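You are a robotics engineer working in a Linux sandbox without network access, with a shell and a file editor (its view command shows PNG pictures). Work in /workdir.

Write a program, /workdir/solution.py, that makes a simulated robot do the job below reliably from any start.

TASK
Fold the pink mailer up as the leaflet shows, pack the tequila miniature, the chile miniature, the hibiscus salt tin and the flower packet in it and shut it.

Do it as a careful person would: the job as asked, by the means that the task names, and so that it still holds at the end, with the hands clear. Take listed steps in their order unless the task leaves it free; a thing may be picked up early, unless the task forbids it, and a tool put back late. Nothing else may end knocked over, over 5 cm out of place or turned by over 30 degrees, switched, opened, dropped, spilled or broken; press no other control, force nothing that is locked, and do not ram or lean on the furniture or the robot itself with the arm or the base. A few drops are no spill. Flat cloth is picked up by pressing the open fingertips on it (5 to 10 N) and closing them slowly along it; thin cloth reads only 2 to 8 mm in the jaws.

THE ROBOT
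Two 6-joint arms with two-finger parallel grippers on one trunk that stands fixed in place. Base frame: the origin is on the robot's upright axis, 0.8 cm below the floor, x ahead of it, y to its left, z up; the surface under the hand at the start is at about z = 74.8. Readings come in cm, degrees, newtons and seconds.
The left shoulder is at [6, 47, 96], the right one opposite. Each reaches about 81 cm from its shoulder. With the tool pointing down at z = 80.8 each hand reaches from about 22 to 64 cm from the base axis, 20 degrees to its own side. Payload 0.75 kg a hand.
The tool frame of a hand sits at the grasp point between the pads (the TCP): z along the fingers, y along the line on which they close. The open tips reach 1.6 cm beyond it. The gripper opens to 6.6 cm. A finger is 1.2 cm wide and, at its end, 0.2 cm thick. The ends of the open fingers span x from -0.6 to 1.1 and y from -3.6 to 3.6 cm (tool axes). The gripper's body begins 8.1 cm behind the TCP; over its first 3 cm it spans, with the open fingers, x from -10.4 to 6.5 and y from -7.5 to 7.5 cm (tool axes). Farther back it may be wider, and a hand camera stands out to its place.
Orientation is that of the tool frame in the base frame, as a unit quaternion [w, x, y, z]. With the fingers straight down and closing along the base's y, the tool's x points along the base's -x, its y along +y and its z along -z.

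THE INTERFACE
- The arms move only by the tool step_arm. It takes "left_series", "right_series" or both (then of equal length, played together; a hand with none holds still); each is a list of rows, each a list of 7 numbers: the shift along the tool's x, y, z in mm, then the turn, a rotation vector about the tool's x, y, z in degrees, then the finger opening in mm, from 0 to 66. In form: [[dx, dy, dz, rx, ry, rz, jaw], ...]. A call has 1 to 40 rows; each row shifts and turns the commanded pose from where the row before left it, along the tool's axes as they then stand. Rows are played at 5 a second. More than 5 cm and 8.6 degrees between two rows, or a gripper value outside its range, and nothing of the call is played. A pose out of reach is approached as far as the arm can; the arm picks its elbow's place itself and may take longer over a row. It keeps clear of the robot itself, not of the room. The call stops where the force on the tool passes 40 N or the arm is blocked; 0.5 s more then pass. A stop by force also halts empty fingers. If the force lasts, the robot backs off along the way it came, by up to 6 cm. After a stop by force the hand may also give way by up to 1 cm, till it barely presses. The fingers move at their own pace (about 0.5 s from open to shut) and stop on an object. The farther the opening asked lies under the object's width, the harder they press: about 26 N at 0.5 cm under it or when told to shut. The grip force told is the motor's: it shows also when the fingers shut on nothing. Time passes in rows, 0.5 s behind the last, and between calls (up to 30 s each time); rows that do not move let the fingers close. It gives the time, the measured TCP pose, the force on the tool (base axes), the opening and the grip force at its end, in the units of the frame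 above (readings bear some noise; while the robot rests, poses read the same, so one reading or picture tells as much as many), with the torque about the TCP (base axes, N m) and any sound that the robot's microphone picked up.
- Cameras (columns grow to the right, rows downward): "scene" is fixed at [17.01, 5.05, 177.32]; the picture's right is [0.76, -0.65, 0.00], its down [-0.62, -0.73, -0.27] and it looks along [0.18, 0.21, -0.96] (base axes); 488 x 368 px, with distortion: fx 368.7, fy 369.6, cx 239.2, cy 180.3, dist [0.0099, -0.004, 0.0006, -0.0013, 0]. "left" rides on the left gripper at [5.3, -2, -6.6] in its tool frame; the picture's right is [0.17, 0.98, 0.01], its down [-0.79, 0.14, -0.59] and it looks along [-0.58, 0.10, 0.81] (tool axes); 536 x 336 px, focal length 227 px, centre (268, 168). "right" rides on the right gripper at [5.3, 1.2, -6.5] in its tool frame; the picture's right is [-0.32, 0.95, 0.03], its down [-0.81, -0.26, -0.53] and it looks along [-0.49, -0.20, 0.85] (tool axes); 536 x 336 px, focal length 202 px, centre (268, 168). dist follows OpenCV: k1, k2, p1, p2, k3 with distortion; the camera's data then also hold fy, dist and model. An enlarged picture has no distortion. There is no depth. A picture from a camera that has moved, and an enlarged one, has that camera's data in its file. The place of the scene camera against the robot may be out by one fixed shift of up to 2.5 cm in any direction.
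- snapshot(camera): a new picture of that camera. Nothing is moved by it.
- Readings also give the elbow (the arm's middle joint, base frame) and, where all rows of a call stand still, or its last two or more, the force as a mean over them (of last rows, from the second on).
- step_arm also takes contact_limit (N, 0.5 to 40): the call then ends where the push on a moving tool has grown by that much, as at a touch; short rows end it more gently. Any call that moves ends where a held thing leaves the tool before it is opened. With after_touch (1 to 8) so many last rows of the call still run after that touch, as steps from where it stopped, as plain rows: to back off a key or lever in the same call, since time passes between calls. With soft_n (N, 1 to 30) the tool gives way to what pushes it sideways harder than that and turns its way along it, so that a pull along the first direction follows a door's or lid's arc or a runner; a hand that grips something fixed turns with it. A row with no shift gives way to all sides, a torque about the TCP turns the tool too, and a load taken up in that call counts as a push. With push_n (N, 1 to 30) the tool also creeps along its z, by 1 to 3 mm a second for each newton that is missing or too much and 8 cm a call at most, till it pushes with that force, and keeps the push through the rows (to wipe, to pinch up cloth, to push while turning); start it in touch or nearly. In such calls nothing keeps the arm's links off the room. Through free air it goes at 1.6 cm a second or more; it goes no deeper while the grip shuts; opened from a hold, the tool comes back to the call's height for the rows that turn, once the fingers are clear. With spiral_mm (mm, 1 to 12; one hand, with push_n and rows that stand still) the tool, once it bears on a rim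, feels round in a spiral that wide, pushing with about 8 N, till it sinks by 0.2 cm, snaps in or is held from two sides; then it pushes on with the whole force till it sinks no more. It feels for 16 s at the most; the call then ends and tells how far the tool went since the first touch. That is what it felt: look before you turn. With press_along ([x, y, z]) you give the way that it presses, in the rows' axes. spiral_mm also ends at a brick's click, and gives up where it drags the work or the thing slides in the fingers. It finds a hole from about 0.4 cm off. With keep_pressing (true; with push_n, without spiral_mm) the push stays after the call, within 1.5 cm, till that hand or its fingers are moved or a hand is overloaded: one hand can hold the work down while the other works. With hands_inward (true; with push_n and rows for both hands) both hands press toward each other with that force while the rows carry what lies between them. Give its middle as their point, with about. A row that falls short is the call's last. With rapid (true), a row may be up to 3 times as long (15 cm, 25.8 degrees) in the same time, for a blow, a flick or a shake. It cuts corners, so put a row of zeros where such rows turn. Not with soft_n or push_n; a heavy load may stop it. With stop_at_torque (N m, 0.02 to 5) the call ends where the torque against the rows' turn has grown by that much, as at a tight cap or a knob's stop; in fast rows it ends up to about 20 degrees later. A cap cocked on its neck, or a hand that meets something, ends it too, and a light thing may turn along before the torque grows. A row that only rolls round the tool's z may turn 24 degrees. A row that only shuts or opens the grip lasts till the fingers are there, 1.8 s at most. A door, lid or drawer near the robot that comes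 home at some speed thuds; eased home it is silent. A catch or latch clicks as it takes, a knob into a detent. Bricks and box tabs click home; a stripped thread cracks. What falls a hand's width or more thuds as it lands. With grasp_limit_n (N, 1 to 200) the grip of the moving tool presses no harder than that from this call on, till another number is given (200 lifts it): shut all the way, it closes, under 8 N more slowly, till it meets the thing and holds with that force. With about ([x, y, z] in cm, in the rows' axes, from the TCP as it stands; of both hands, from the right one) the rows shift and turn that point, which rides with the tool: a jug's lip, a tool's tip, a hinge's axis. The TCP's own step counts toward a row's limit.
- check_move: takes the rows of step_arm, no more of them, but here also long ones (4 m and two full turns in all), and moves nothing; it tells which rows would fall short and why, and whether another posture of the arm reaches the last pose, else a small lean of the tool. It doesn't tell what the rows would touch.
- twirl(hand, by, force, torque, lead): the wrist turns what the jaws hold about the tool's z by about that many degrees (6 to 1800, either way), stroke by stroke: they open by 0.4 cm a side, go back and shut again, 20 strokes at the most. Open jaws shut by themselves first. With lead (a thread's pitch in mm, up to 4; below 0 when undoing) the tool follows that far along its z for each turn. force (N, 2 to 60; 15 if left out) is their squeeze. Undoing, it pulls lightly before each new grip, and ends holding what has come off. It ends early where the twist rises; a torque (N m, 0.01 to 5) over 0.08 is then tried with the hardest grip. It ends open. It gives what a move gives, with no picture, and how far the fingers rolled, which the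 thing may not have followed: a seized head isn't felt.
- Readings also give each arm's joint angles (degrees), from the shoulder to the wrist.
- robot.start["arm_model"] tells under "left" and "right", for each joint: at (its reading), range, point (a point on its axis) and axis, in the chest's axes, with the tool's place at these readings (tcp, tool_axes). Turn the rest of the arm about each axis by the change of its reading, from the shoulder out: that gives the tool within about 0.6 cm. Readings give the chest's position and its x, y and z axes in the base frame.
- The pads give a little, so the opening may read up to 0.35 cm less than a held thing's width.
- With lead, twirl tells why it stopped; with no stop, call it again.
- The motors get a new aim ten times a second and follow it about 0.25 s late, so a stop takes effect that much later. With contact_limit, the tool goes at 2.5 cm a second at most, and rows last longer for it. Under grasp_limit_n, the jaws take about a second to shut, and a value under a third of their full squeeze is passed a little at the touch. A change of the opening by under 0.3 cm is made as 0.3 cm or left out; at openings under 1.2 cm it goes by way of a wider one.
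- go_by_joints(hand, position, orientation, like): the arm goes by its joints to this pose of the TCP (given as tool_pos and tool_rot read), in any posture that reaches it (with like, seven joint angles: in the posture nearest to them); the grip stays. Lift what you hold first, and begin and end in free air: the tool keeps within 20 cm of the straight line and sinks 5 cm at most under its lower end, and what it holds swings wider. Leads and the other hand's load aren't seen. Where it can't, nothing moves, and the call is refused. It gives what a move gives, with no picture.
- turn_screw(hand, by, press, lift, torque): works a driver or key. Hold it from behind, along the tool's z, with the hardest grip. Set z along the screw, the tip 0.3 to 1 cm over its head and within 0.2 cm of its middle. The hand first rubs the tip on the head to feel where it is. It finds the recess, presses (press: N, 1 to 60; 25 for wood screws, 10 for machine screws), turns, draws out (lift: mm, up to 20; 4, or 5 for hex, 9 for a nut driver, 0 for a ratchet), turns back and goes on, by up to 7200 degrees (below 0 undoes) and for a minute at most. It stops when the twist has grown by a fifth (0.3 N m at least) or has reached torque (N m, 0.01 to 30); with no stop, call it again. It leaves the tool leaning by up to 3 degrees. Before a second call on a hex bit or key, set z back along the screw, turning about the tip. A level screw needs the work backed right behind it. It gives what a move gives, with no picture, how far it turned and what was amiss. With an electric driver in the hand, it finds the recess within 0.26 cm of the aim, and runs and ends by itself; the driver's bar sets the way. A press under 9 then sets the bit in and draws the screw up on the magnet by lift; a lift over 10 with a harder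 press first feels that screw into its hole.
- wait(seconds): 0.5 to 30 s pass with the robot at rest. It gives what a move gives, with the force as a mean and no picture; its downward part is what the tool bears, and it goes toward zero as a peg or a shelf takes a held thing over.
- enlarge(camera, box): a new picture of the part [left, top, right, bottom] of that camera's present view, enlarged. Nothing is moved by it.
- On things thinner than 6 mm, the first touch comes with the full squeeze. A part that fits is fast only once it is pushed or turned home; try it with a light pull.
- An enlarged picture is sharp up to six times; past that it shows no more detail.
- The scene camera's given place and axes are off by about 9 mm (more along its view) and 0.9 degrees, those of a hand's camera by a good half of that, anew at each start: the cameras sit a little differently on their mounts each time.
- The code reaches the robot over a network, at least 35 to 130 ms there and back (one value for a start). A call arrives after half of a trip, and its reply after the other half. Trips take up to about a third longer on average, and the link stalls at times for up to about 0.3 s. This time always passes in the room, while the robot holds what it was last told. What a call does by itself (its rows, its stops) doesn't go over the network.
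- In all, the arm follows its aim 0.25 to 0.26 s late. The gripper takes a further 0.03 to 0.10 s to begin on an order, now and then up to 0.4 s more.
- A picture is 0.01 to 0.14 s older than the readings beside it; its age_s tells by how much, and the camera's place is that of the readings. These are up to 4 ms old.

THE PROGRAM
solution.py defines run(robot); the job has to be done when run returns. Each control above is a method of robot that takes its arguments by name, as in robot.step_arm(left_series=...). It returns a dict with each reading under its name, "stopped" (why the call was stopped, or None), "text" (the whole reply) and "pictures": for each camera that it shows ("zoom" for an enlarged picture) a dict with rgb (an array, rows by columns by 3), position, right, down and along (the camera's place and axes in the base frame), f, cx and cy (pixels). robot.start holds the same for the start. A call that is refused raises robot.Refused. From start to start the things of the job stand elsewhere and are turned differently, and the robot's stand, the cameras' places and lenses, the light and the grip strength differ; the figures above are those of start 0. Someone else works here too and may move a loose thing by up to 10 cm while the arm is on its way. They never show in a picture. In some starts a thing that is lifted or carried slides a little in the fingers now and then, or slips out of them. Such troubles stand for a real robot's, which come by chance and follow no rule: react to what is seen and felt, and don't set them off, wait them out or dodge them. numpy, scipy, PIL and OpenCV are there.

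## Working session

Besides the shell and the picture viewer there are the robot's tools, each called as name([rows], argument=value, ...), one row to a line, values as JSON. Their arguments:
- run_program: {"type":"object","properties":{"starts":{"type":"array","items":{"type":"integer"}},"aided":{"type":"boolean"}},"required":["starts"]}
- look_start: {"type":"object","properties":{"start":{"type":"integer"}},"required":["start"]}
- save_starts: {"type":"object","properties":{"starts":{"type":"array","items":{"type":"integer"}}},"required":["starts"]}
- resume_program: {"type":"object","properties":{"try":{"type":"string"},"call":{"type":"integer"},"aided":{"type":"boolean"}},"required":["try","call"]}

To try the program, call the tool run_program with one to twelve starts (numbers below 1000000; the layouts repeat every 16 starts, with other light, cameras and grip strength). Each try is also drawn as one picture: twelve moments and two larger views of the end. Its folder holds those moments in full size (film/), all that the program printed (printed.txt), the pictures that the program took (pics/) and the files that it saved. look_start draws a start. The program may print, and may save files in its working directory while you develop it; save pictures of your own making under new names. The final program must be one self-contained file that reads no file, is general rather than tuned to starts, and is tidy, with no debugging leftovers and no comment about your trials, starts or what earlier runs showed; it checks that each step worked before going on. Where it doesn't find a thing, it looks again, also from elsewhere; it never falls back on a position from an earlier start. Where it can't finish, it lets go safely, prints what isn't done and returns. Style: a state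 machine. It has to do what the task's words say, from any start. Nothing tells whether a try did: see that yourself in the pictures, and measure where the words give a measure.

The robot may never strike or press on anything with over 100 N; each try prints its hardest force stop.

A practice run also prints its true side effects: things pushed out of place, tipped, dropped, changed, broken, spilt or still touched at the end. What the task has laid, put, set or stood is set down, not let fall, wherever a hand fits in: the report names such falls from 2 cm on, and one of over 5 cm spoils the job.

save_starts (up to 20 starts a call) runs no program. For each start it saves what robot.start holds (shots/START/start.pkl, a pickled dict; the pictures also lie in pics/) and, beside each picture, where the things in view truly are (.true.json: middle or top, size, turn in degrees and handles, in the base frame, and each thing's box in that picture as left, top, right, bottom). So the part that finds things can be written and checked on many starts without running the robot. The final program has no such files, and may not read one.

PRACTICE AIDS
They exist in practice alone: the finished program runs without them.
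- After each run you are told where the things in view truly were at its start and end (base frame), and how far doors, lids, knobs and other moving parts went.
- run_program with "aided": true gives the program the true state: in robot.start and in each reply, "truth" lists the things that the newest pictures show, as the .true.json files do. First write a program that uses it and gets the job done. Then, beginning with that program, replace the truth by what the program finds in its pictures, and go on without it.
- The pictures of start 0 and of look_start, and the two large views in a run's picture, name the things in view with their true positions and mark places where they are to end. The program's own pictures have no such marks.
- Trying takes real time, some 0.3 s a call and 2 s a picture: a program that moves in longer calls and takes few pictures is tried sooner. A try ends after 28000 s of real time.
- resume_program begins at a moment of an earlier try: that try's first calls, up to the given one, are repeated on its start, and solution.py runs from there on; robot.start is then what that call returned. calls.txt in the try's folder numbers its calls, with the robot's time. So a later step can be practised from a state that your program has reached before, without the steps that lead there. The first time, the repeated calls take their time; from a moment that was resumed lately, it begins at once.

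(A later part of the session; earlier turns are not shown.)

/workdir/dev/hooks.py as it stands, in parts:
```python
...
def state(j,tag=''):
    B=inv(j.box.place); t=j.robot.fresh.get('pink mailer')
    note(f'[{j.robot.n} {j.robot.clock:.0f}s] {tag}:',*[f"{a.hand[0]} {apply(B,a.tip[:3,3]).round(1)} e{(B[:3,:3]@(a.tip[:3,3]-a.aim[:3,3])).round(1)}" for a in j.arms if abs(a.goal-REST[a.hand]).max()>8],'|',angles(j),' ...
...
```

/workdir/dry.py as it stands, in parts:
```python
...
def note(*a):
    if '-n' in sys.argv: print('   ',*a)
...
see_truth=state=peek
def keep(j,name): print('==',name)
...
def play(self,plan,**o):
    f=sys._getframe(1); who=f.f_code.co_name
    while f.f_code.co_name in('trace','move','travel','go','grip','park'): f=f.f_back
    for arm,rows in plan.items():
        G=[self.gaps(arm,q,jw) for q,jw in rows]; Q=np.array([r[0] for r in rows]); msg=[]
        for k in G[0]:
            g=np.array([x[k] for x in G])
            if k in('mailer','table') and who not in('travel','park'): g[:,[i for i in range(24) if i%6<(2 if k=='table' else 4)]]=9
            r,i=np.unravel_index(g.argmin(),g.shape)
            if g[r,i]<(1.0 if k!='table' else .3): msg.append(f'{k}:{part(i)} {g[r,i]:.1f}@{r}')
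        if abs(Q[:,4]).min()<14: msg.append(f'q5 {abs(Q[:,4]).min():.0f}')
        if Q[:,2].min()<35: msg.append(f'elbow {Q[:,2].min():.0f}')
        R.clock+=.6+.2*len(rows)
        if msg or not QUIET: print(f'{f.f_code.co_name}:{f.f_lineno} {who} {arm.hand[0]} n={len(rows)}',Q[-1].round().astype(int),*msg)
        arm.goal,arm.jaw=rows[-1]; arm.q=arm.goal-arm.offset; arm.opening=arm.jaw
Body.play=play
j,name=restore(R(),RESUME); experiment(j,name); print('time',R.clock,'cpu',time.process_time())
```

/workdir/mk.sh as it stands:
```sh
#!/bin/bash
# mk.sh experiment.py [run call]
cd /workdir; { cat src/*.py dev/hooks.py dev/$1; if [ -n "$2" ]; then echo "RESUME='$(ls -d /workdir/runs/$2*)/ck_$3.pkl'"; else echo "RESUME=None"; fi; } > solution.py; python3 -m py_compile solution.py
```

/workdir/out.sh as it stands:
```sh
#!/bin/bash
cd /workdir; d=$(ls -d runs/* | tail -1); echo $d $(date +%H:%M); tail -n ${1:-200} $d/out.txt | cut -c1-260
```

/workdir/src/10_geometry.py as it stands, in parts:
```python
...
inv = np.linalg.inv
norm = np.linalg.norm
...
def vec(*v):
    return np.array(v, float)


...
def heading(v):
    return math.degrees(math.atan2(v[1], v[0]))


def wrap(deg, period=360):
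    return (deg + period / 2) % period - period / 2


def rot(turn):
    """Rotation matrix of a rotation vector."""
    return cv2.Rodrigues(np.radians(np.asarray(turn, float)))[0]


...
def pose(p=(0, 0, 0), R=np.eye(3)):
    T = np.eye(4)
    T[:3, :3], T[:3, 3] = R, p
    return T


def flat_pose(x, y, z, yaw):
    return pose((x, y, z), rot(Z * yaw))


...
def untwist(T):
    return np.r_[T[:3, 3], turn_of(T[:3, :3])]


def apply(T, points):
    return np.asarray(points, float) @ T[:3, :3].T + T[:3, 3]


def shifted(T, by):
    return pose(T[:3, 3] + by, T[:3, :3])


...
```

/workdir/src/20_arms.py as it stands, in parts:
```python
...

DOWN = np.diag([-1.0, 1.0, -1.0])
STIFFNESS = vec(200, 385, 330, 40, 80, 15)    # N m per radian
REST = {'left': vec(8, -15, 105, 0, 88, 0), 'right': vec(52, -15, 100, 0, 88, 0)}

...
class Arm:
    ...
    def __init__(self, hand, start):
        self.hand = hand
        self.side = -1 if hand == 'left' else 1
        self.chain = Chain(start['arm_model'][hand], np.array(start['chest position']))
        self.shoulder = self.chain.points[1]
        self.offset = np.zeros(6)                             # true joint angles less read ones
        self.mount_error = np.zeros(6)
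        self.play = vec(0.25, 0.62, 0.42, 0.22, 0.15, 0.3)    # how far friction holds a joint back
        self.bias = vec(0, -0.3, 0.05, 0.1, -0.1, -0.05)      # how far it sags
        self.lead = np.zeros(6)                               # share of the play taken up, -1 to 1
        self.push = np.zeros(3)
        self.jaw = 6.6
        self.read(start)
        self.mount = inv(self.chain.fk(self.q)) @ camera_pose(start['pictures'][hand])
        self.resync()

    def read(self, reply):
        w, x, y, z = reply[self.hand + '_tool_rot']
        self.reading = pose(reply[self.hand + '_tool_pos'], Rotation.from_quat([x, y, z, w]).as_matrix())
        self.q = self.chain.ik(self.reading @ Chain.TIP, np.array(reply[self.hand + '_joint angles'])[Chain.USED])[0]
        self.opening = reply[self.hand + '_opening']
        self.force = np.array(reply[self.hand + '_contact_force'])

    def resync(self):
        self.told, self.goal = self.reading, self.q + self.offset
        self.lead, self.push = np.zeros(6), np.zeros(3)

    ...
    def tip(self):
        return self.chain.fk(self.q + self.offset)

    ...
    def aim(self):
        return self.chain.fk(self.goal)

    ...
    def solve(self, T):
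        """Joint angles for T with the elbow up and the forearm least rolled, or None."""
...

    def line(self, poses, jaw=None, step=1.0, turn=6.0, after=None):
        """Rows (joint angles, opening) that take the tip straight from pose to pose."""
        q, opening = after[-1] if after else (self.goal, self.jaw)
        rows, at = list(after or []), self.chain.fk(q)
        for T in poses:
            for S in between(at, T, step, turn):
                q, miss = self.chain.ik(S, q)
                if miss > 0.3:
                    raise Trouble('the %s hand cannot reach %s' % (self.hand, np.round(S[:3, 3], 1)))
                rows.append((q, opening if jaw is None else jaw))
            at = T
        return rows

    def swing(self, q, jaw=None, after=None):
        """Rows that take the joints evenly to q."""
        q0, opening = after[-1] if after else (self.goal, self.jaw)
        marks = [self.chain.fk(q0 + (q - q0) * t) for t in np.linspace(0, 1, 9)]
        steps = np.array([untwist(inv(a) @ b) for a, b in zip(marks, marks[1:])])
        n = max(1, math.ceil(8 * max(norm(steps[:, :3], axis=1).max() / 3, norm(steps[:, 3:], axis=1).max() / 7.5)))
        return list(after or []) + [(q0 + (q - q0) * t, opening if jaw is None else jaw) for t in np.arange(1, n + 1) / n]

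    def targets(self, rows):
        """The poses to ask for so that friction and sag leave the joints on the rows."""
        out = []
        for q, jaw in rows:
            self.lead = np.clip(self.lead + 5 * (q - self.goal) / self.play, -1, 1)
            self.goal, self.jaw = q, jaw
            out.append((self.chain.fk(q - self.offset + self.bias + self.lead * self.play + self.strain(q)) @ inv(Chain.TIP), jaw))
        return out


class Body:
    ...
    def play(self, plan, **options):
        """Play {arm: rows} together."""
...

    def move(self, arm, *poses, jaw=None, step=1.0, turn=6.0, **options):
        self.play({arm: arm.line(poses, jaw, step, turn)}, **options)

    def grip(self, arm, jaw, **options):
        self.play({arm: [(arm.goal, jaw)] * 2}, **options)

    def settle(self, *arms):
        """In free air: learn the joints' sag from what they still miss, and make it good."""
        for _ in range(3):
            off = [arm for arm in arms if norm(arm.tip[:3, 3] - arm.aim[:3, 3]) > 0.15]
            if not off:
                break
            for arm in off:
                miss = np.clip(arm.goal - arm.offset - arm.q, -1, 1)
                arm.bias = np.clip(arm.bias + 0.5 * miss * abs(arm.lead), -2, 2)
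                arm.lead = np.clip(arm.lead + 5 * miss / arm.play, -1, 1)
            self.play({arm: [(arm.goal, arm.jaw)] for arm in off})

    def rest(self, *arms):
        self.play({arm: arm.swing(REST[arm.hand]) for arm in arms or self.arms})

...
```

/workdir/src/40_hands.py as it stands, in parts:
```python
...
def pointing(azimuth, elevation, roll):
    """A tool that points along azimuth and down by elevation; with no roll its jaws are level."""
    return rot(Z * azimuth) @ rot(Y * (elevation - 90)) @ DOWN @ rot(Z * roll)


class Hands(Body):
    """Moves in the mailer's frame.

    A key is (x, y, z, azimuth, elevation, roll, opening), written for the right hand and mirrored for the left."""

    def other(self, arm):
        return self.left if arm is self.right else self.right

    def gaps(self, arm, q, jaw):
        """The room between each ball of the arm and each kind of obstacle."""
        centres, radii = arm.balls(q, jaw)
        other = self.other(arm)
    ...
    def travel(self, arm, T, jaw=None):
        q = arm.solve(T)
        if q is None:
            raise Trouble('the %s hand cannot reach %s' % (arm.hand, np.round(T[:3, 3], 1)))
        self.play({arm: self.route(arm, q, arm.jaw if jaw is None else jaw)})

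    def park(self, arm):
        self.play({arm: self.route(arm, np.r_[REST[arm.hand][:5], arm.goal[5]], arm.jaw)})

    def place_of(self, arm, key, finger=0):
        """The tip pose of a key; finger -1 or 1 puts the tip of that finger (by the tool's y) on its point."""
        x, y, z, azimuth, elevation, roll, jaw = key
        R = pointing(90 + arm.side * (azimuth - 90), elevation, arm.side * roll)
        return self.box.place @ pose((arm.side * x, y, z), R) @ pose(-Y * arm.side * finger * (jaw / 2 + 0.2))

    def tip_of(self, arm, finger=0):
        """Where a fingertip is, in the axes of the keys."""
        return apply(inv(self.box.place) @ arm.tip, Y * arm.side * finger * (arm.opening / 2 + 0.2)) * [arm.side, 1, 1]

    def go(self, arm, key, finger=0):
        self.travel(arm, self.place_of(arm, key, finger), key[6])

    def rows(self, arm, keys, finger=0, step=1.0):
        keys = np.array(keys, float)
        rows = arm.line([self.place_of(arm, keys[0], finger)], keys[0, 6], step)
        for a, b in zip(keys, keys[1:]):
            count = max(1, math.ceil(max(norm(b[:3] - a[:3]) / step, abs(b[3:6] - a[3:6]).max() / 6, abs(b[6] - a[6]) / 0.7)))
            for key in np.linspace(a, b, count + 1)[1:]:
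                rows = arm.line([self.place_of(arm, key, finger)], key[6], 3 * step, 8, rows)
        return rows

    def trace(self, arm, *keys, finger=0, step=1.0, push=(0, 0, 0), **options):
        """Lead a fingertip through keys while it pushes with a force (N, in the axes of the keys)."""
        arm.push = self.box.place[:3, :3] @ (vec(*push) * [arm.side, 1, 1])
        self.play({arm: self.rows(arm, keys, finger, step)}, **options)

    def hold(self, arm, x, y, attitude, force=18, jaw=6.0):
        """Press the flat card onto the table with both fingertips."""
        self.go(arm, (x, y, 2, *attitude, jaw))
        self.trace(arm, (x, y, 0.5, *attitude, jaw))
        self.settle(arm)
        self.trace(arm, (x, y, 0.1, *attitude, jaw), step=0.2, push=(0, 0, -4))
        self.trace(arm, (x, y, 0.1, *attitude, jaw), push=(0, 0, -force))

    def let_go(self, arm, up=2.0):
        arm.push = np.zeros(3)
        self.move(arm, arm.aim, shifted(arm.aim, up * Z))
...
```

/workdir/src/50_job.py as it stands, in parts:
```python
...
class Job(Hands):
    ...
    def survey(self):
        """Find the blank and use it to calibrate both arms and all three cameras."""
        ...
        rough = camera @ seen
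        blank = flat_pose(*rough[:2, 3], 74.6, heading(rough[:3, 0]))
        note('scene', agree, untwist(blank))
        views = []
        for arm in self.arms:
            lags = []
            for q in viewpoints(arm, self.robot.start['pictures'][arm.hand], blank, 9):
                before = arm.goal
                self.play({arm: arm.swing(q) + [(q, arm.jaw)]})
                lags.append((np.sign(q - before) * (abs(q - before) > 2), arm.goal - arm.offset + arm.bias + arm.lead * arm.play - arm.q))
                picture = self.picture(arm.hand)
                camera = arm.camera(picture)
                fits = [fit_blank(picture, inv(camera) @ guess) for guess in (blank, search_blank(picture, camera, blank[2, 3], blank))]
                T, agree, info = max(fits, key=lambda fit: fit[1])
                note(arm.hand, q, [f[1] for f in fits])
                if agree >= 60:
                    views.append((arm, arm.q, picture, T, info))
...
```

View /workdir/v/a.png

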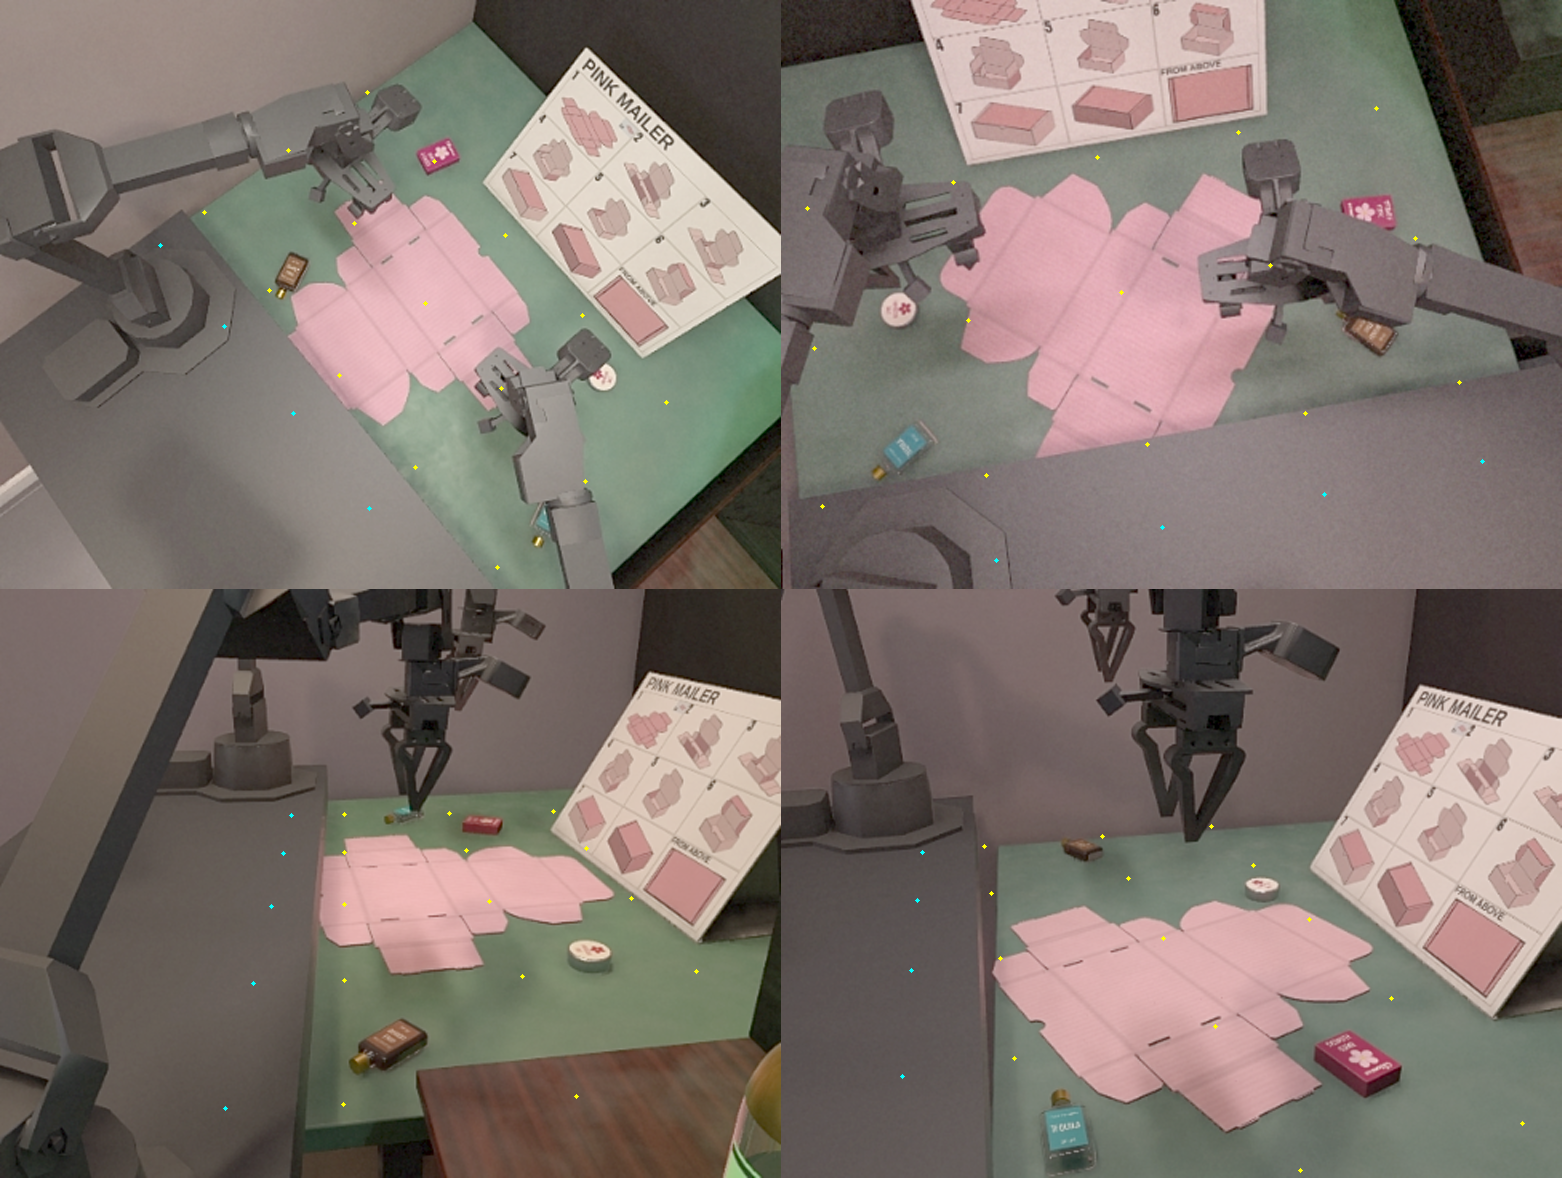

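View /workdir/runs/022_start6/film.png

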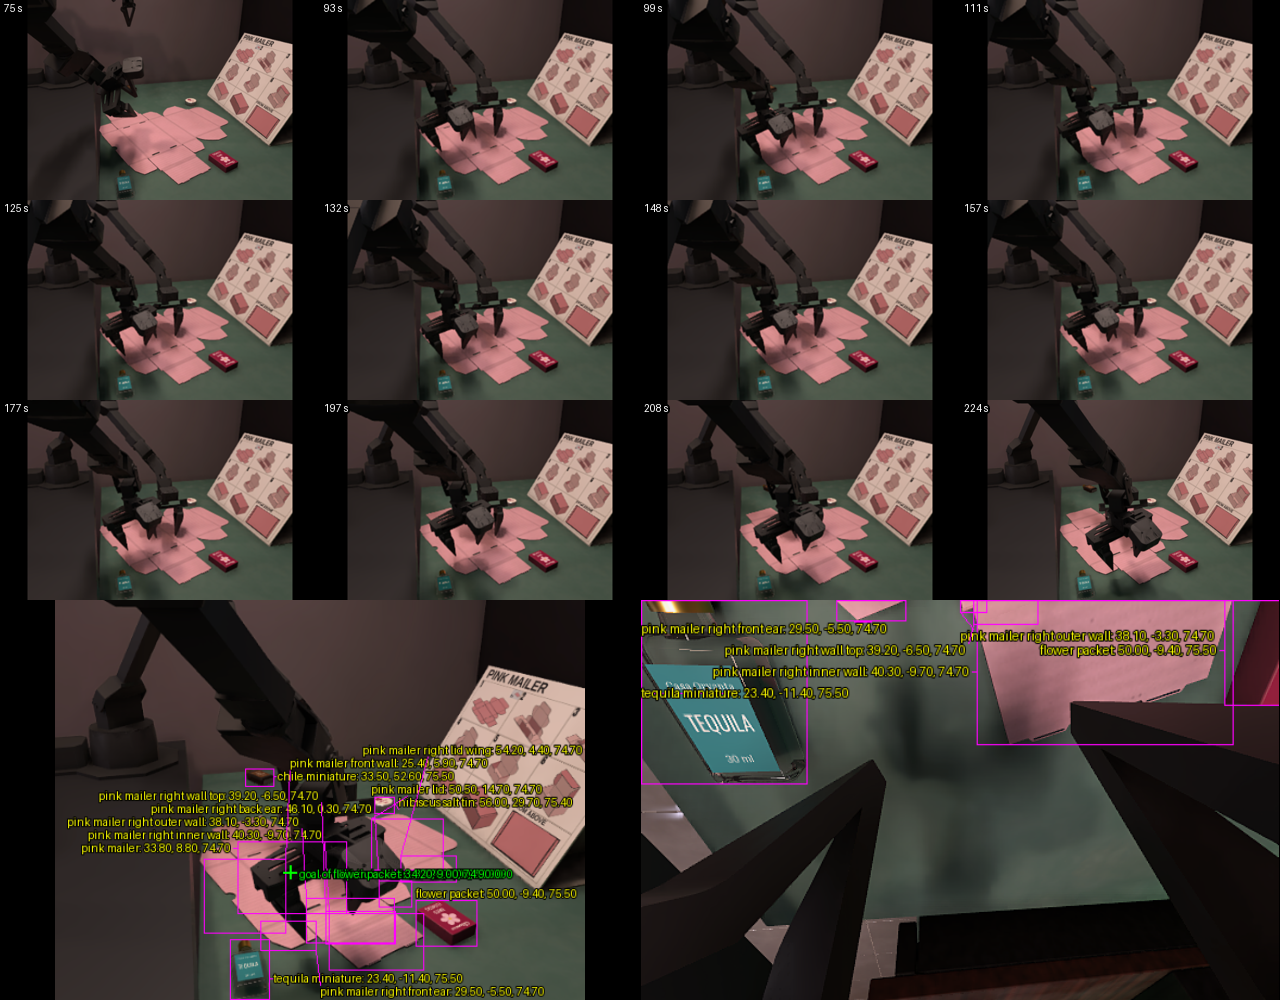

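```bash
cd /workdir && python3 - <<'E'
import re
s=open('src/20_arms.py').read()
s=s.replace('''    def line(self, poses, jaw=None, step=1.0, turn=6.0, after=None):
        """Rows (joint angles, opening) that take the tip straight from pose to pose."""
        q, opening = after[-1] if after else (self.goal, self.jaw)
''','''    def line(self, poses, jaw=None, step=1.0, turn=6.0, after=None, push=FREE):
        """Rows (joint angles, opening, push) that take the tip straight from pose to pose."""
        q, opening = after[-1][:2] if after else (self.goal, self.jaw)
''')
s=s.replace("rows.append((q, opening if jaw is None else jaw))","rows.append((q, opening if jaw is None else jaw, push))")
s=s.replace("q0, opening = after[-1] if after","q0, opening = after[-1][:2] if after")
s=s.replace("opening if jaw is None else jaw) for t in","opening if jaw is None else jaw, FREE) for t in")
s=s.replace('''        for q, jaw in rows:
            self.lead = np.clip(self.lead + 5 * (q - self.goal) / self.play, -1, 1)
            self.goal, self.jaw = q, jaw
''','''        for q, jaw, push in rows:
            self.lead = np.clip(self.lead + 5 * (q - self.goal) / self.play, np.minimum(-1, self.lead), np.maximum(1, self.lead))
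            self.goal, self.jaw, self.push = q, jaw, push
''')
s=s.replace('''    def move(self, arm, *poses, jaw=None, step=1.0, turn=6.0, **options):
        self.play({arm: arm.line(poses, jaw, step, turn)}, **options)
''','''    def move(self, arm, *poses, jaw=None, step=1.0, turn=6.0, push=FREE, **options):
        self.play({arm: arm.line(poses, jaw, step, turn, push=push)}, **options)
''')
s=s.replace("[(arm.goal, jaw)] * 2","[(arm.goal, jaw, arm.push)] * 2")
a=s.index("    def settle("); b=s.index("    def rest(")
s=s[:a]+'''    def settle(self, arm):
        """In free air: make good what friction has kept the joints from doing."""
        for _ in range(3):
            if norm(arm.tip[:3, 3] - arm.aim[:3, 3]) < 0.15:
                break
            miss = (arm.goal - arm.offset - arm.q) / arm.play
            onward = np.clip(arm.lead + 0.8 * miss, -1.8, 1.8)
            arm.lead = np.where(miss * arm.lead > 0, onward, np.clip(arm.lead + 5 * miss, -1, 1))
            self.play({arm: [(arm.goal, arm.jaw, FREE)]})

'''+s[b:]
s=s.replace("DOWN = np.diag([-1.0, 1.0, -1.0])\n","DOWN = np.diag([-1.0, 1.0, -1.0])\nFREE = np.zeros(3)\n").replace("self.push = np.zeros(3)","self.push = FREE").replace("np.zeros(6), np.zeros(3)","np.zeros(6), FREE")
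open('src/20_arms.py','w').write(s)
s=open('src/50_job.py').read()
s=s.replace("[(q, arm.jaw)]","[(q, arm.jaw, FREE)]")
open('src/50_job.py','w').write(s)
s=open('src/40_hands.py').read()
a=s.index("    def rows(")
s=s[:a]+'''    def rows(self, arm, keys, finger=0, step=1.0):
        keys = np.array([(*key, 0, 0, 0)[:10] for key in keys], float)
        axes = self.box.place[:3, :3] * [arm.side, 1, 1]
        rows = arm.line([self.place_of(arm, keys[0], finger)], keys[0, 6], step, push=axes @ keys[0, 7:])
        for a, b in zip(keys, keys[1:]):
            count = max(1, math.ceil(max(norm(b[:3] - a[:3]) / step, abs(b[3:6] - a[3:6]).max() / 6, abs(b[6] - a[6]) / 0.7)))
            for key in np.linspace(a, b, count + 1)[1:]:
                rows = arm.line([self.place_of(arm, key, finger)], key[6], 3 * step, 8, rows, axes @ key[7:])
        return rows

    def trace(self, arm, *keys, finger=0, step=1.0, **options):
        """Lead a fingertip through keys."""
        self.play({arm: self.rows(arm, keys, finger, step)}, **options)

    def hold(self, arm, x, y, attitude, force=22, jaw=6.0):
        """Press the flat card onto the table with both fingertips."""
        self.go(arm, (x, y, 2, *attitude, jaw))
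        self.trace(arm, (x, y, 0.5, *attitude, jaw))
        self.settle(arm)
        self.trace(arm, *[(x, y, 0.1, *attitude, jaw, 0, 0, -f) for f in (2, 4, 4, 4, force / 2, force)], step=0.2)

    def let_go(self, arm, up=2.0):
        self.move(arm, arm.aim, arm.aim, shifted(arm.aim, up * Z))
'''
s=s.replace("x, y, z, azimuth, elevation, roll, jaw = key\n","x, y, z, azimuth, elevation, roll, jaw = key[:7]\n")
s=s.replace("A key is (x, y, z, azimuth, elevation, roll, opening), written","A key is (x, y, z, azimuth, elevation, roll, opening) and maybe a force to push with.\n    It is written")
open('src/40_hands.py','w').write(s)
s=open('dry.py').read()
s=s.replace("for q,jw in rows","for q,jw,_ in rows").replace("arm.goal,arm.jaw=rows[-1]","arm.goal,arm.jaw,arm.push=rows[-1]")
open('dry.py','w').write(s)
E
cat > dev/x8.py <<'E'
def drag(j,arm,at,to,force=10):
    B=j.box.place; turn=wrap(to[2]-heading(B[:3,0]))
    def path(B0): return [flat_pose(*(B[:2,3]+(vec(*to[:2])-B[:2,3])*t),B[2,3],heading(B[:3,0])+turn*t)@inv(B)@B0 for t in np.linspace(0,1,8)[1:]]
    best=None
    for roll in range(-180,180,30):
        T=j.place_of(arm,(*at,.1,0,90,roll,6.6)); q=[arm.solve(S) for S in (T,path(T)[3],path(T)[-1])]
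        if all(x is not None for x in q):
            c=max(abs(x[5]) for x in q)
            if best is None or c<best[0]: best=(c,roll)
    j.hold(arm,*at,(0,90,best[1]),force,6.6)
    j.move(arm,*path(arm.aim),step=1.5,turn=5,push=arm.push); state(j,'dragged')
    j.let_go(arm)
def experiment(j,name):
    L,R=j.arms
    if name=='survey': j.survey(); see_truth(j); keep(j,'drag')
    drag(j,L,(0,4),(34,5,0)); see_truth(j); note(untwist(j.box.place))
    drag(j,L,(0,4),(34,5,0)); j.park(L); see_truth(j); note(untwist(j.box.place)); keep(j,'back')
E
./mk.sh x8.py
```

```text
(no output)
```

run_program(starts=[9], aided=true)

```text
start 9: the program ran to its end; ended at 105 s after 57 calls; force stops 0; side effects: none; picture: runs/023_start9/film.png
truly, at the start (base frame, cm): pink mailer middle [31.8, 16.8, 74.4], turned -39.0 degrees; tequila miniature middle [22.1, 50.1, 75.2], turned 34.0 degrees; pink mailer inside top [32.1, 17.1, 74.5], turned -39.0 degrees; chile miniature middle [27.6, -9.7, 75.2], turned -47.0 degrees; hibiscus salt tin middle [40.2, 48.9, 75.1], turned 177.0 degrees; flower packet middle [42.7, -13.9, 75.2], turned -4.0 degrees; pink mailer front wall middle [26.2, 9.8, 74.4], turned to 0.0 degrees (shut 90.0, open 0.0); pink mailer right front ear middle [35.7, 2.3, 74.4], turned to -0.0 degrees (shut 90.0, open 0.0); pink mailer right outer wall middle [41.9, 8.7, 74.4], turned to -0.0 degrees (shut 90.0, open 0.0); pink mailer right wall top middle [44.5, 6.6, 74.4], turned to 0.0 degrees (shut 90.0, open 0.0); pink mailer left front ear middle [16.8, 17.5, 74.4], turned to -0.0 degrees (shut 90.0, open 0.0); pink mailer right inner wall middle [47.1, 4.5, 74.4], turned to 0.0 degrees (shut 90.0, open 0.0); pink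 mailer left lid wing middle [34.5, 37.5, 74.4], turned to 0.0 degrees (shut 90.0, open 0.0); pink mailer left back ear middle [27.9, 31.2, 74.4], turned to 0.0 degrees (shut 90.0, open 0.0); pink mailer left outer wall middle [21.8, 24.8, 74.4], turned to -0.0 degrees (shut 90.0, open 0.0); pink mailer back wall middle [37.4, 23.7, 74.4], turned to -0.0 degrees (shut 90.0, open 0.0)
truly, at the end (base frame, cm): pink mailer middle [33.0, 5.5, 74.4], turned -26.0 degrees; tequila miniature middle [22.1, 50.1, 75.2], turned 34.0 degrees; pink mailer inside top [33.2, 5.9, 74.5], turned -26.0 degrees; chile miniature middle [27.6, -9.7, 75.2], turned -47.0 degrees; hibiscus salt tin middle [40.2, 48.9, 75.1], turned 177.0 degrees; flower packet middle [42.7, -13.9, 75.2], turned -4.0 degrees; pink mailer left lid wing middle [31.0, 26.4, 74.4], turned to 0.0 degrees (shut 90.0, open 0.0); pink mailer tuck flap middle [44.5, 29.0, 74.4], turned to 0.0 degrees (shut 90.0, open 0.0); vodka bottle middle [44.0, -48.4, 92.4], turned -101.0 degrees; pink mailer lid middle [40.8, 21.5, 74.4], turned to 0.0 degrees (shut 90.0, open 0.0); pink mailer front wall middle [29.1, -2.5, 74.4], turned to 0.0 degrees (shut 90.0, open 0.0); pink mailer left back ear middle [26.0, 18.8, 74.4], turned to 0.0 degrees (shut 90.0, open 0.0); pink mailer right front ear middle [40.0, -7.7, 74.4], turned to 0.0 degrees (shut 90.0, open 0.0); pink mailer back wall middle [37.0, 13.6, 74.4], turned to -0.0 degrees (shut 90.0, open 0.0); pink mailer left front ear middle [18.3, 2.9, 74.4], turned to 0.0 degrees (shut 90.0, open 0.0)
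truly, parts that move: pink mailer front wall turns from 90 (shut) to 0 (open) degrees: 0 at the start, 0 to 0 on the way, 0 at the end; pink mailer right front ear turns from 90 (shut) to 0 (open) degrees: -0 at the start, -0 to -0 on the way, 0 at the end; pink mailer right outer wall turns from 90 (shut) to 0 (open) degrees: -0 at the start, -0 to -0 on the way, 0 at the end; pink mailer right wall top turns from 90 (shut) to 0 (open) degrees: 0 at the start, 0 to 0 on the way, -0 at the end; pink mailer left front ear turns from 90 (shut) to 0 (open) degrees: -0 at the start, -0 to -0 on the way, 0 at the end; pink mailer right inner wall turns from 90 (shut) to 0 (open) degrees: 0 at the start, 0 to 0 on the way, 0 at the end; pink mailer left lid wing turns from 90 (shut) to 0 (open) degrees: 0 at the start, 0 to 0 on the way, 0 at the end; pink mailer left back ear turns from 90 (shut) to 0 (open) degrees: 0 at the start, 0 to 0 on the way, 0 at the end
```

```bash
cd /workdir && ./out.sh 14
```

```text
runs/023_start9 02:15
right [ 28.16  26.93  81.71  35.65  72.09 127.13] [39, 51]
right [ 77.51  35.56  85.91 -55.35  41.65 137.17] [130, 130]
cal [ 32.45  16.37  74.44   0.     0.   -39.09] [1.28 1.   1.99 1.54 1.2  0.92 1.43 0.64 0.87 0.59 0.8  1.25 1.25 0.86 0.72 1.47 1.46]
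left off [-0.46 -0.11  0.11  2.41 -2.39  3.03] mount [ 0.39  0.08  0.62  0.02  0.03 -0.01] bias [ 0.04 -0.4   0.39  0.47 -0.27 -0.08] play [0.22 0.36 0.2  0.29 0.1  0.24]
right off [ 1.1   0.36 -0.18 -4.63 -0.97  3.66] mount [-0.39 -0.05  0.17 -0.1   0.06  0.09] bias [ 0.03 -0.03 -0.12 -0.22 -0.06 -0.07] play [0.23 0.56 0.32 0.19 0.1  0.24]
[41 77s] see: |  | [31.8, 16.8, 74.4] -39.0 0
=== drag at call 41, 77s, cpu 4
[46 90s] dragged: l [ 5.5 -3.8  0.1] e[-0.3  1.  -0. ] |  | [32.7, 7.2, 74.4] -28.0 0
[48 91s] see: l [ 5.3 -4.7  1.4] e[-0.5  0.  -0.7] |  | [32.6, 6.8, 74.4] -27.0 0
[ 33.17   6.41  74.44   0.     0.   -27.75]
[54 100s] dragged: l [-0.8  3.4  0.1] e[-0.3  0.7 -0. ] |  | [33.0, 5.8, 74.4] -26.0 0
[57 105s] see: l [-16.   32.5  30.7] e[ 0.1 -0.3  0.2] |  | [33.0, 5.5, 74.4] -26.0 0
[ 33.55   5.09  74.44   0.     0.   -26.42]
=== back at call 57, 105s, cpu 4
```

```bash
cd /workdir && sed -i 's/(34,5,0)/(35.5,8,0)/g' dev/x8.py && ./mk.sh x8.py 023 41
```

```text
(no output)
```

resume_program(try="023_start9", call=41, aided=true)

```text
start 9: the program ran to its end; ended at 105 s after 15 calls; force stops 0; side effects: none; picture: runs/024_start9/film.png
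truly, at the start (base frame, cm): pink mailer middle [31.8, 16.8, 74.4], turned -39.0 degrees; tequila miniature middle [22.1, 50.1, 75.2], turned 34.0 degrees; pink mailer inside top [32.1, 17.1, 74.5], turned -39.0 degrees; chile miniature middle [27.6, -9.7, 75.2], turned -47.0 degrees; hibiscus salt tin middle [40.2, 48.9, 75.1], turned 177.0 degrees; flower packet middle [42.7, -13.9, 75.2], turned -4.0 degrees; pink mailer front wall middle [26.2, 9.8, 74.4], turned to 0.0 degrees (shut 90.0, open 0.0); pink mailer right front ear middle [35.7, 2.3, 74.4], turned to -0.0 degrees (shut 90.0, open 0.0); pink mailer right outer wall middle [41.9, 8.7, 74.4], turned to -0.0 degrees (shut 90.0, open 0.0); pink mailer right wall top middle [44.5, 6.6, 74.4], turned to 0.0 degrees (shut 90.0, open 0.0); pink mailer left front ear middle [16.8, 17.5, 74.4], turned to -0.0 degrees (shut 90.0, open 0.0); pink mailer right inner wall middle [47.1, 4.5, 74.4], turned to 0.0 degrees (shut 90.0, open 0.0); pink mailer left lid wing middle [34.5, 37.5, 74.4], turned to 0.0 degrees (shut 90.0, open 0.0); pink mailer left back ear middle [27.9, 31.2, 74.4], turned to 0.0 degrees (shut 90.0, open 0.0); pink mailer left outer wall middle [21.8, 24.8, 74.4], turned to -0.0 degrees (shut 90.0, open 0.0); pink mailer back wall middle [37.4, 23.7, 74.4], turned to -0.0 degrees (shut 90.0, open 0.0)
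truly, at the end (base frame, cm): pink mailer middle [34.3, 8.4, 74.4], turned -29.0 degrees; tequila miniature middle [22.1, 50.1, 75.2], turned 34.0 degrees; pink mailer inside top [34.5, 8.8, 74.5], turned -29.0 degrees; chile miniature middle [27.6, -9.7, 75.2], turned -47.0 degrees; hibiscus salt tin middle [40.2, 48.9, 75.1], turned 177.0 degrees; flower packet middle [42.7, -13.9, 75.2], turned -4.0 degrees; pink mailer left lid wing middle [33.5, 29.4, 74.4], turned to 0.0 degrees (shut 90.0, open 0.0); pink mailer tuck flap middle [47.1, 31.2, 74.4], turned to 0.0 degrees (shut 90.0, open 0.0); vodka bottle middle [44.0, -48.4, 92.4], turned -101.0 degrees; pink mailer lid middle [43.0, 23.9, 74.4], turned to 0.0 degrees (shut 90.0, open 0.0); pink mailer left back ear middle [28.0, 22.1, 74.4], turned to 0.0 degrees (shut 90.0, open 0.0); pink mailer back wall middle [38.7, 16.3, 74.4], turned to -0.0 degrees (shut 90.0, open 0.0); pink mailer right front ear middle [40.5, -5.2, 74.4], turned to 0.0 degrees (shut 90.0, open 0.0); pink mailer front wall middle [29.9, 0.7, 74.4], turned to 0.0 degrees (shut 90.0, open 0.0); pink mailer left wall top middle [20.1, 16.4, 74.4], turned to 0.0 degrees (shut 90.0, open 0.0); pink mailer left inner wall middle [17.2, 18.1, 74.4], turned to -0.0 degrees (shut 90.0, open 0.0)
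truly, parts that move: pink mailer front wall turns from 90 (shut) to 0 (open) degrees: 0 at the start, 0 to 0 on the way, 0 at the end; pink mailer right front ear turns from 90 (shut) to 0 (open) degrees: -0 at the start, -0 to -0 on the way, 0 at the end; pink mailer right outer wall turns from 90 (shut) to 0 (open) degrees: -0 at the start, -0 to -0 on the way, 0 at the end; pink mailer right wall top turns from 90 (shut) to 0 (open) degrees: 0 at the start, 0 to 0 on the way, -0 at the end; pink mailer left front ear turns from 90 (shut) to 0 (open) degrees: -0 at the start, -0 to -0 on the way, 0 at the end; pink mailer right inner wall turns from 90 (shut) to 0 (open) degrees: 0 at the start, 0 to 0 on the way, 0 at the end; pink mailer left lid wing turns from 90 (shut) to 0 (open) degrees: 0 at the start, 0 to 0 on the way, 0 at the end; pink mailer left back ear turns from 90 (shut) to 0 (open) degrees: 0 at the start, 0 to 0 on the way, 0 at the end
```

```bash
cd /workdir && ./out.sh 14
```

```text
runs/024_start9 02:17
[46 90s] dragged: l [ 4.6 -0.8  0.1] e[-0.5  0.7 -0. ] |  | [33.7, 10.0, 74.4] -31.0 0
[48 91s] see: l [ 4.7 -1.4  1.5] e[-0.5  0.  -0.6] |  | [33.6, 9.7, 74.4] -31.0 0
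[ 34.19   9.26  74.44   0.     0.   -31.06]
[53 99s] dragged: l [-0.7  3.6  0.1] e[-0.4  0.6 -0. ] |  | [34.2, 8.5, 74.4] -30.0 0
[56 105s] see: l [-17.2  28.8  30.7] e[ 0.2 -0.1  0.2] |  | [34.3, 8.4, 74.4] -29.0 0
[ 34.86   8.03  74.44   0.     0.   -29.74]
=== back at call 56, 105s, cpu 1
```

```bash
cd /workdir && cat > dev/x8.py <<'E'
def turn_blank(j,to,force=9):
    B=j.box.place; turn=wrap(to[2]-heading(B[:3,0]))
    path=[flat_pose(*(B[:2,3]+(vec(*to[:2])-B[:2,3])*t),B[2,3],heading(B[:3,0])+turn*t) for t in np.linspace(0,1,13)]
    plan={}
    for arm in j.arms:
        spot=vec(0,3,.1)+rot(Z*(-heading(B[:3,0])-turn/2))@(-10*arm.side*Y)
        R=pointing(arm.side*70,65,0)
        poses=[pose(apply(P,spot),R) for P in path]
        j.travel(arm,shifted(poses[0],2*Z),1.5); plan[arm]=poses
    j.play({a:a.line([shifted(p[0],.5*Z)]) for a,p in plan.items()})
    j.play({a:a.line([p[0]]*3,step=.2,push=-force*Z) for a,p in plan.items()})
    j.play({a:a.line(p,step=3,push=-force*Z) for a,p in plan.items()}); state(j,'turned')
    j.play({a:a.line([a.aim,shifted(a.aim,3*Z)]) for a in plan})
def experiment(j,name):
    L,R=j.arms
    if name=='survey': j.survey(); see_truth(j); keep(j,'drag')
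    turn_blank(j,(35.5,7,0)); j.rest(); see_truth(j); note(untwist(j.box.place)); keep(j,'back')
E
./mk.sh x8.py 023 41; ./dry.py -q
```

```text
turn_blank:800 turn_blank l n=13 [  40   23  132   74   13 -102] hand:brkt -0.5@12 q5 13
turn_blank:800 turn_blank r n=13 [ 53  46  82  15  29 -29] hand:brkt -0.5@0
turn_blank:801 turn_blank l n=4 [ 40  17 132  54  15 -81] q5 13
== back
time 29.599999999999998 cpu 0.62545631
```

resume_program(try="023_start9", call=41, aided=true)

```text
start 9: the program ran to its end; ended at 98 s after 8 calls; force stops 0; side effects: none; picture: runs/025_start9/film.png
truly, at the start (base frame, cm): pink mailer middle [31.8, 16.8, 74.4], turned -39.0 degrees; tequila miniature middle [22.1, 50.1, 75.2], turned 34.0 degrees; pink mailer inside top [32.1, 17.1, 74.5], turned -39.0 degrees; chile miniature middle [27.6, -9.7, 75.2], turned -47.0 degrees; hibiscus salt tin middle [40.2, 48.9, 75.1], turned 177.0 degrees; flower packet middle [42.7, -13.9, 75.2], turned -4.0 degrees; pink mailer front wall middle [26.2, 9.8, 74.4], turned to 0.0 degrees (shut 90.0, open 0.0); pink mailer right front ear middle [35.7, 2.3, 74.4], turned to -0.0 degrees (shut 90.0, open 0.0); pink mailer right outer wall middle [41.9, 8.7, 74.4], turned to -0.0 degrees (shut 90.0, open 0.0); pink mailer right wall top middle [44.5, 6.6, 74.4], turned to 0.0 degrees (shut 90.0, open 0.0); pink mailer left front ear middle [16.8, 17.5, 74.4], turned to -0.0 degrees (shut 90.0, open 0.0); pink mailer right inner wall middle [47.1, 4.5, 74.4], turned to 0.0 degrees (shut 90.0, open 0.0); pink mailer left lid wing middle [34.5, 37.5, 74.4], turned to 0.0 degrees (shut 90.0, open 0.0); pink mailer left back ear middle [27.9, 31.2, 74.4], turned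 to 0.0 degrees (shut 90.0, open 0.0); pink mailer left outer wall middle [21.8, 24.8, 74.4], turned to -0.0 degrees (shut 90.0, open 0.0); pink mailer back wall middle [37.4, 23.7, 74.4], turned to -0.0 degrees (shut 90.0, open 0.0)
truly, at the end (base frame, cm): pink mailer middle [33.6, 10.0, 74.4], turned -20.0 degrees; tequila miniature middle [22.1, 50.1, 75.2], turned 34.0 degrees; pink mailer inside top [33.8, 10.3, 74.5], turned -20.0 degrees; chile miniature middle [27.6, -9.7, 75.2], turned -47.0 degrees; hibiscus salt tin middle [40.2, 48.9, 75.1], turned 177.0 degrees; flower packet middle [42.7, -13.9, 75.2], turned -4.0 degrees; pink mailer tuck flap middle [42.5, 34.6, 74.4], turned to 0.0 degrees (shut 90.0, open 0.0); pink mailer left lid wing middle [29.3, 30.5, 74.4], turned to 0.1 degrees (shut 90.0, open 0.0); pink mailer lid middle [39.6, 26.7, 74.4], turned to 0.0 degrees (shut 90.0, open 0.0); vodka bottle middle [44.0, -48.4, 92.4], turned -101.0 degrees; pink mailer left back ear middle [25.2, 22.4, 74.4], turned to 0.1 degrees (shut 90.0, open 0.0); pink mailer back wall middle [36.6, 18.4, 74.4], turned to -0.0 degrees (shut 90.0, open 0.0); pink mailer right lid wing middle [50.0, 23.1, 74.4], turned to 0.0 degrees (shut 90.0, open 0.0); pink mailer front wall middle [30.6, 1.6, 74.4], turned to 0.0 degrees (shut 90.0, open 0.0); pink mailer left outer wall middle [21.5, 14.3, 74.4], turned to 0.0 degrees (shut 90.0, open 0.0); pink mailer right front ear middle [42.0, -2.4, 74.4], turned to 0.0 degrees (shut 90.0, open 0.0)
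truly, parts that move: pink mailer front wall turns from 90 (shut) to 0 (open) degrees: 0 at the start, 0 to 0 on the way, 0 at the end; pink mailer right front ear turns from 90 (shut) to 0 (open) degrees: -0 at the start, -0 to -0 on the way, 0 at the end; pink mailer right outer wall turns from 90 (shut) to 0 (open) degrees: -0 at the start, -0 to -0 on the way, 0 at the end; pink mailer right wall top turns from 90 (shut) to 0 (open) degrees: 0 at the start, 0 to 0 on the way, 0 at the end; pink mailer left front ear turns from 90 (shut) to 0 (open) degrees: -0 at the start, -0 to -0 on the way, -0 at the end; pink mailer right inner wall turns from 90 (shut) to 0 (open) degrees: 0 at the start, 0 to 0 on the way, 0 at the end; pink mailer left lid wing turns from 90 (shut) to 0 (open) degrees: 0 at the start, 0 to 0.1 on the way, 0.1 at the end; pink mailer left back ear turns from 90 (shut) to 0 (open) degrees: 0 at the start, 0 to 0.1 on the way, 0.1 at the end
```

```bash
cd /workdir && ./out.sh 14
```

```text
runs/025_start9 02:18
[46 92s] turned: l [-2.1  3.5  0.3] e[0.  1.3 0.2] r [13.2 -8.4  0.4] e[-1.7 -0.2  0.3] |  | [33.6, 10.2, 74.4] -21.0 0
[49 97s] see: |  | [33.6, 10.0, 74.4] -20.0 0
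[ 34.19   9.55  74.44   0.     0.   -20.24]
=== back at call 49, 97s, cpu 0
```

```bash
cd /workdir && cat > dev/x8.py <<'E'
def slide(j,arms,to,force=9,el=90,jaw=1.5,step=1.0):
    B=j.box.place; turn=wrap(to[2]-heading(B[:3,0]))
    path=[flat_pose(*(B[:2,3]+(vec(*to[:2])-B[:2,3])*t),B[2,3],heading(B[:3,0])+turn*t) for t in np.linspace(0,1,7)]
    plan={}
    for arm in arms:
        spot=vec(0,1.5,.1)+rot(Z*(-heading(B[:3,0])-turn/2))@(-11*arm.side*Y)*(len(arms)-1)
        R=pointing(arm.side*70,el,-arm.side*90)
        poses=[pose(apply(P,spot),R) for P in path]
        j.travel(arm,shifted(poses[0],2*Z),jaw); plan[arm]=poses
    j.play({a:a.line([shifted(p[0],.5*Z)]) for a,p in plan.items()})
    j.play({a:a.line([p[0]]*3,step=.2,push=-force*Z) for a,p in plan.items()}); a0=[j.tip_of(a) for a in arms]
    j.play({a:a.line(p,step=step,push=-force*Z) for a,p in plan.items()}); see_truth(j,'slid')
    note('   ',to,force,el,jaw,'slip',*[(j.tip_of(a)-p,a.force) for a,p in zip(arms,a0)])
    j.play({a:a.line([a.aim,shifted(a.aim,3*Z)]) for a in plan}); see_truth(j,'up')
def experiment(j,name):
    L,R=j.arms
    y=lambda:heading(j.box.place[:3,0])
    slide(j,[L],(36,16,y()),6,jaw=6.6)
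    slide(j,[L],(36,7,y()),12)
    slide(j,[L,R],(36,7,y()+20),6)
    slide(j,[L,R],(36,7,y()-20),12)
    slide(j,[L,R],(36,7,0),10,el=80,jaw=4)
    slide(j,[L,R],(36,7,0),10,jaw=4)
    j.rest(); see_truth(j); note(untwist(j.box.place)); keep(j,'back')
E
./mk.sh x8.py 023 41; ./dry.py -q
```

```text
slide:797 travel r n=17 [ 65  66  33   0  81 -95] elbow 33
slide:798 slide r n=2 [ 65  67  34   0  79 -95] elbow 34Traceback (most recent call last):
  File "/workdir/./dry.py", line 33, in <module>
    j,name=restore(R(),RESUME); experiment(j,name); print('time',R.clock,'cpu',time.process_time())
                                ~~~~~~~~~~^^^^^^^^
  File "<string>", line 808, in experiment
  File "<string>", line 799, in slide
  File "<string>", line 223, in line
Trouble: the right hand cannot reach [31.5  6.7 74.9]
```

resume_program(try="023_start9", call=41, aided=true)

```text
start 9: the program ran to its end; ended at 141 s after 48 calls; force stops 0; side effects: none; picture: runs/026_start9/film.png
truly, at the start (base frame, cm): pink mailer middle [31.8, 16.8, 74.4], turned -39.0 degrees; tequila miniature middle [22.1, 50.1, 75.2], turned 34.0 degrees; pink mailer inside top [32.1, 17.1, 74.5], turned -39.0 degrees; chile miniature middle [27.6, -9.7, 75.2], turned -47.0 degrees; hibiscus salt tin middle [40.2, 48.9, 75.1], turned 177.0 degrees; flower packet middle [42.7, -13.9, 75.2], turned -4.0 degrees; pink mailer front wall middle [26.2, 9.8, 74.4], turned to 0.0 degrees (shut 90.0, open 0.0); pink mailer right front ear middle [35.7, 2.3, 74.4], turned to -0.0 degrees (shut 90.0, open 0.0); pink mailer right outer wall middle [41.9, 8.7, 74.4], turned to -0.0 degrees (shut 90.0, open 0.0); pink mailer right wall top middle [44.5, 6.6, 74.4],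 turned to 0.0 degrees (shut 90.0, open 0.0); pink mailer left front ear middle [16.8, 17.5, 74.4], turned to -0.0 degrees (shut 90.0, open 0.0); pink mailer right inner wall middle [47.1, 4.5, 74.4], turned to 0.0 degrees (shut 90.0, open 0.0); pink mailer left lid wing middle [34.5, 37.5, 74.4], turned to 0.0 degrees (shut 90.0, open 0.0); pink mailer left back ear middle [27.9, 31.2, 74.4], turned to 0.0 degrees (shut 90.0, open 0.0); pink mailer left outer wall middle [21.8, 24.8, 74.4], turned to -0.0 degrees (shut 90.0, open 0.0); pink mailer back wall middle [37.4, 23.7, 74.4], turned to -0.0 degrees (shut 90.0, open 0.0)
truly, at the end (base frame, cm): pink mailer middle [36.5, 8.4, 74.4], turned -12.0 degrees; tequila miniature middle [22.1, 50.1, 75.2], turned 34.0 degrees; pink mailer inside top [36.6, 8.8, 74.5], turned -12.0 degrees; chile miniature middle [27.6, -9.7, 75.2], turned -47.0 degrees; hibiscus salt tin middle [40.2, 48.9, 75.1], turned 177.0 degrees; flower packet middle [42.7, -13.9, 75.2], turned -4.0 degrees; pink mailer tuck flap middle [42.0, 34.0, 74.4], turned to 0.0 degrees (shut 90.0, open 0.0); pink mailer left lid wing middle [29.5, 28.1, 74.4], turned to 0.1 degrees (shut 90.0, open 0.0); pink mailer lid middle [40.2, 25.7, 74.4], turned to -0.0 degrees (shut 90.0, open 0.0); vodka bottle middle [44.0, -48.4, 92.4], turned -101.0 degrees; pink mailer left back ear middle [26.5, 19.5, 74.4], turned to 0.1 degrees (shut 90.0, open 0.0); pink mailer right lid wing middle [51.0, 23.6, 74.4], turned to 0.1 degrees (shut 90.0, open 0.0); pink mailer back wall middle [38.4, 17.2, 74.4], turned to -0.0 degrees (shut 90.0, open 0.0); pink mailer front wall middle [34.7, -0.3, 74.4], turned to -0.0 degrees (shut 90.0, open 0.0); pink mailer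 left front ear middle [22.8, 2.3, 74.4], turned to 0.0 degrees (shut 90.0, open 0.0)
truly, parts that move: pink mailer front wall turns from 90 (shut) to 0 (open) degrees: 0 at the start, 0 to 0 on the way, -0 at the end; pink mailer right front ear turns from 90 (shut) to 0 (open) degrees: -0 at the start, -0 to -0 on the way, 0 at the end; pink mailer right outer wall turns from 90 (shut) to 0 (open) degrees: -0 at the start, -0 to -0 on the way, 0 at the end; pink mailer right wall top turns from 90 (shut) to 0 (open) degrees: 0 at the start, 0 to 0 on the way, -0 at the end; pink mailer left front ear turns from 90 (shut) to 0 (open) degrees: -0 at the start, -0 to -0 on the way, 0 at the end; pink mailer right inner wall turns from 90 (shut) to 0 (open) degrees: 0 at the start, 0 to 0 on the way, 0 at the end; pink mailer left lid wing turns from 90 (shut) to 0 (open) degrees: 0 at the start, 0 to 0.1 on the way, 0.1 at the end; pink mailer left back ear turns from 90 (shut) to 0 (open) degrees: 0 at the start, 0 to 0.1 on the way, 0.1 at the end
```

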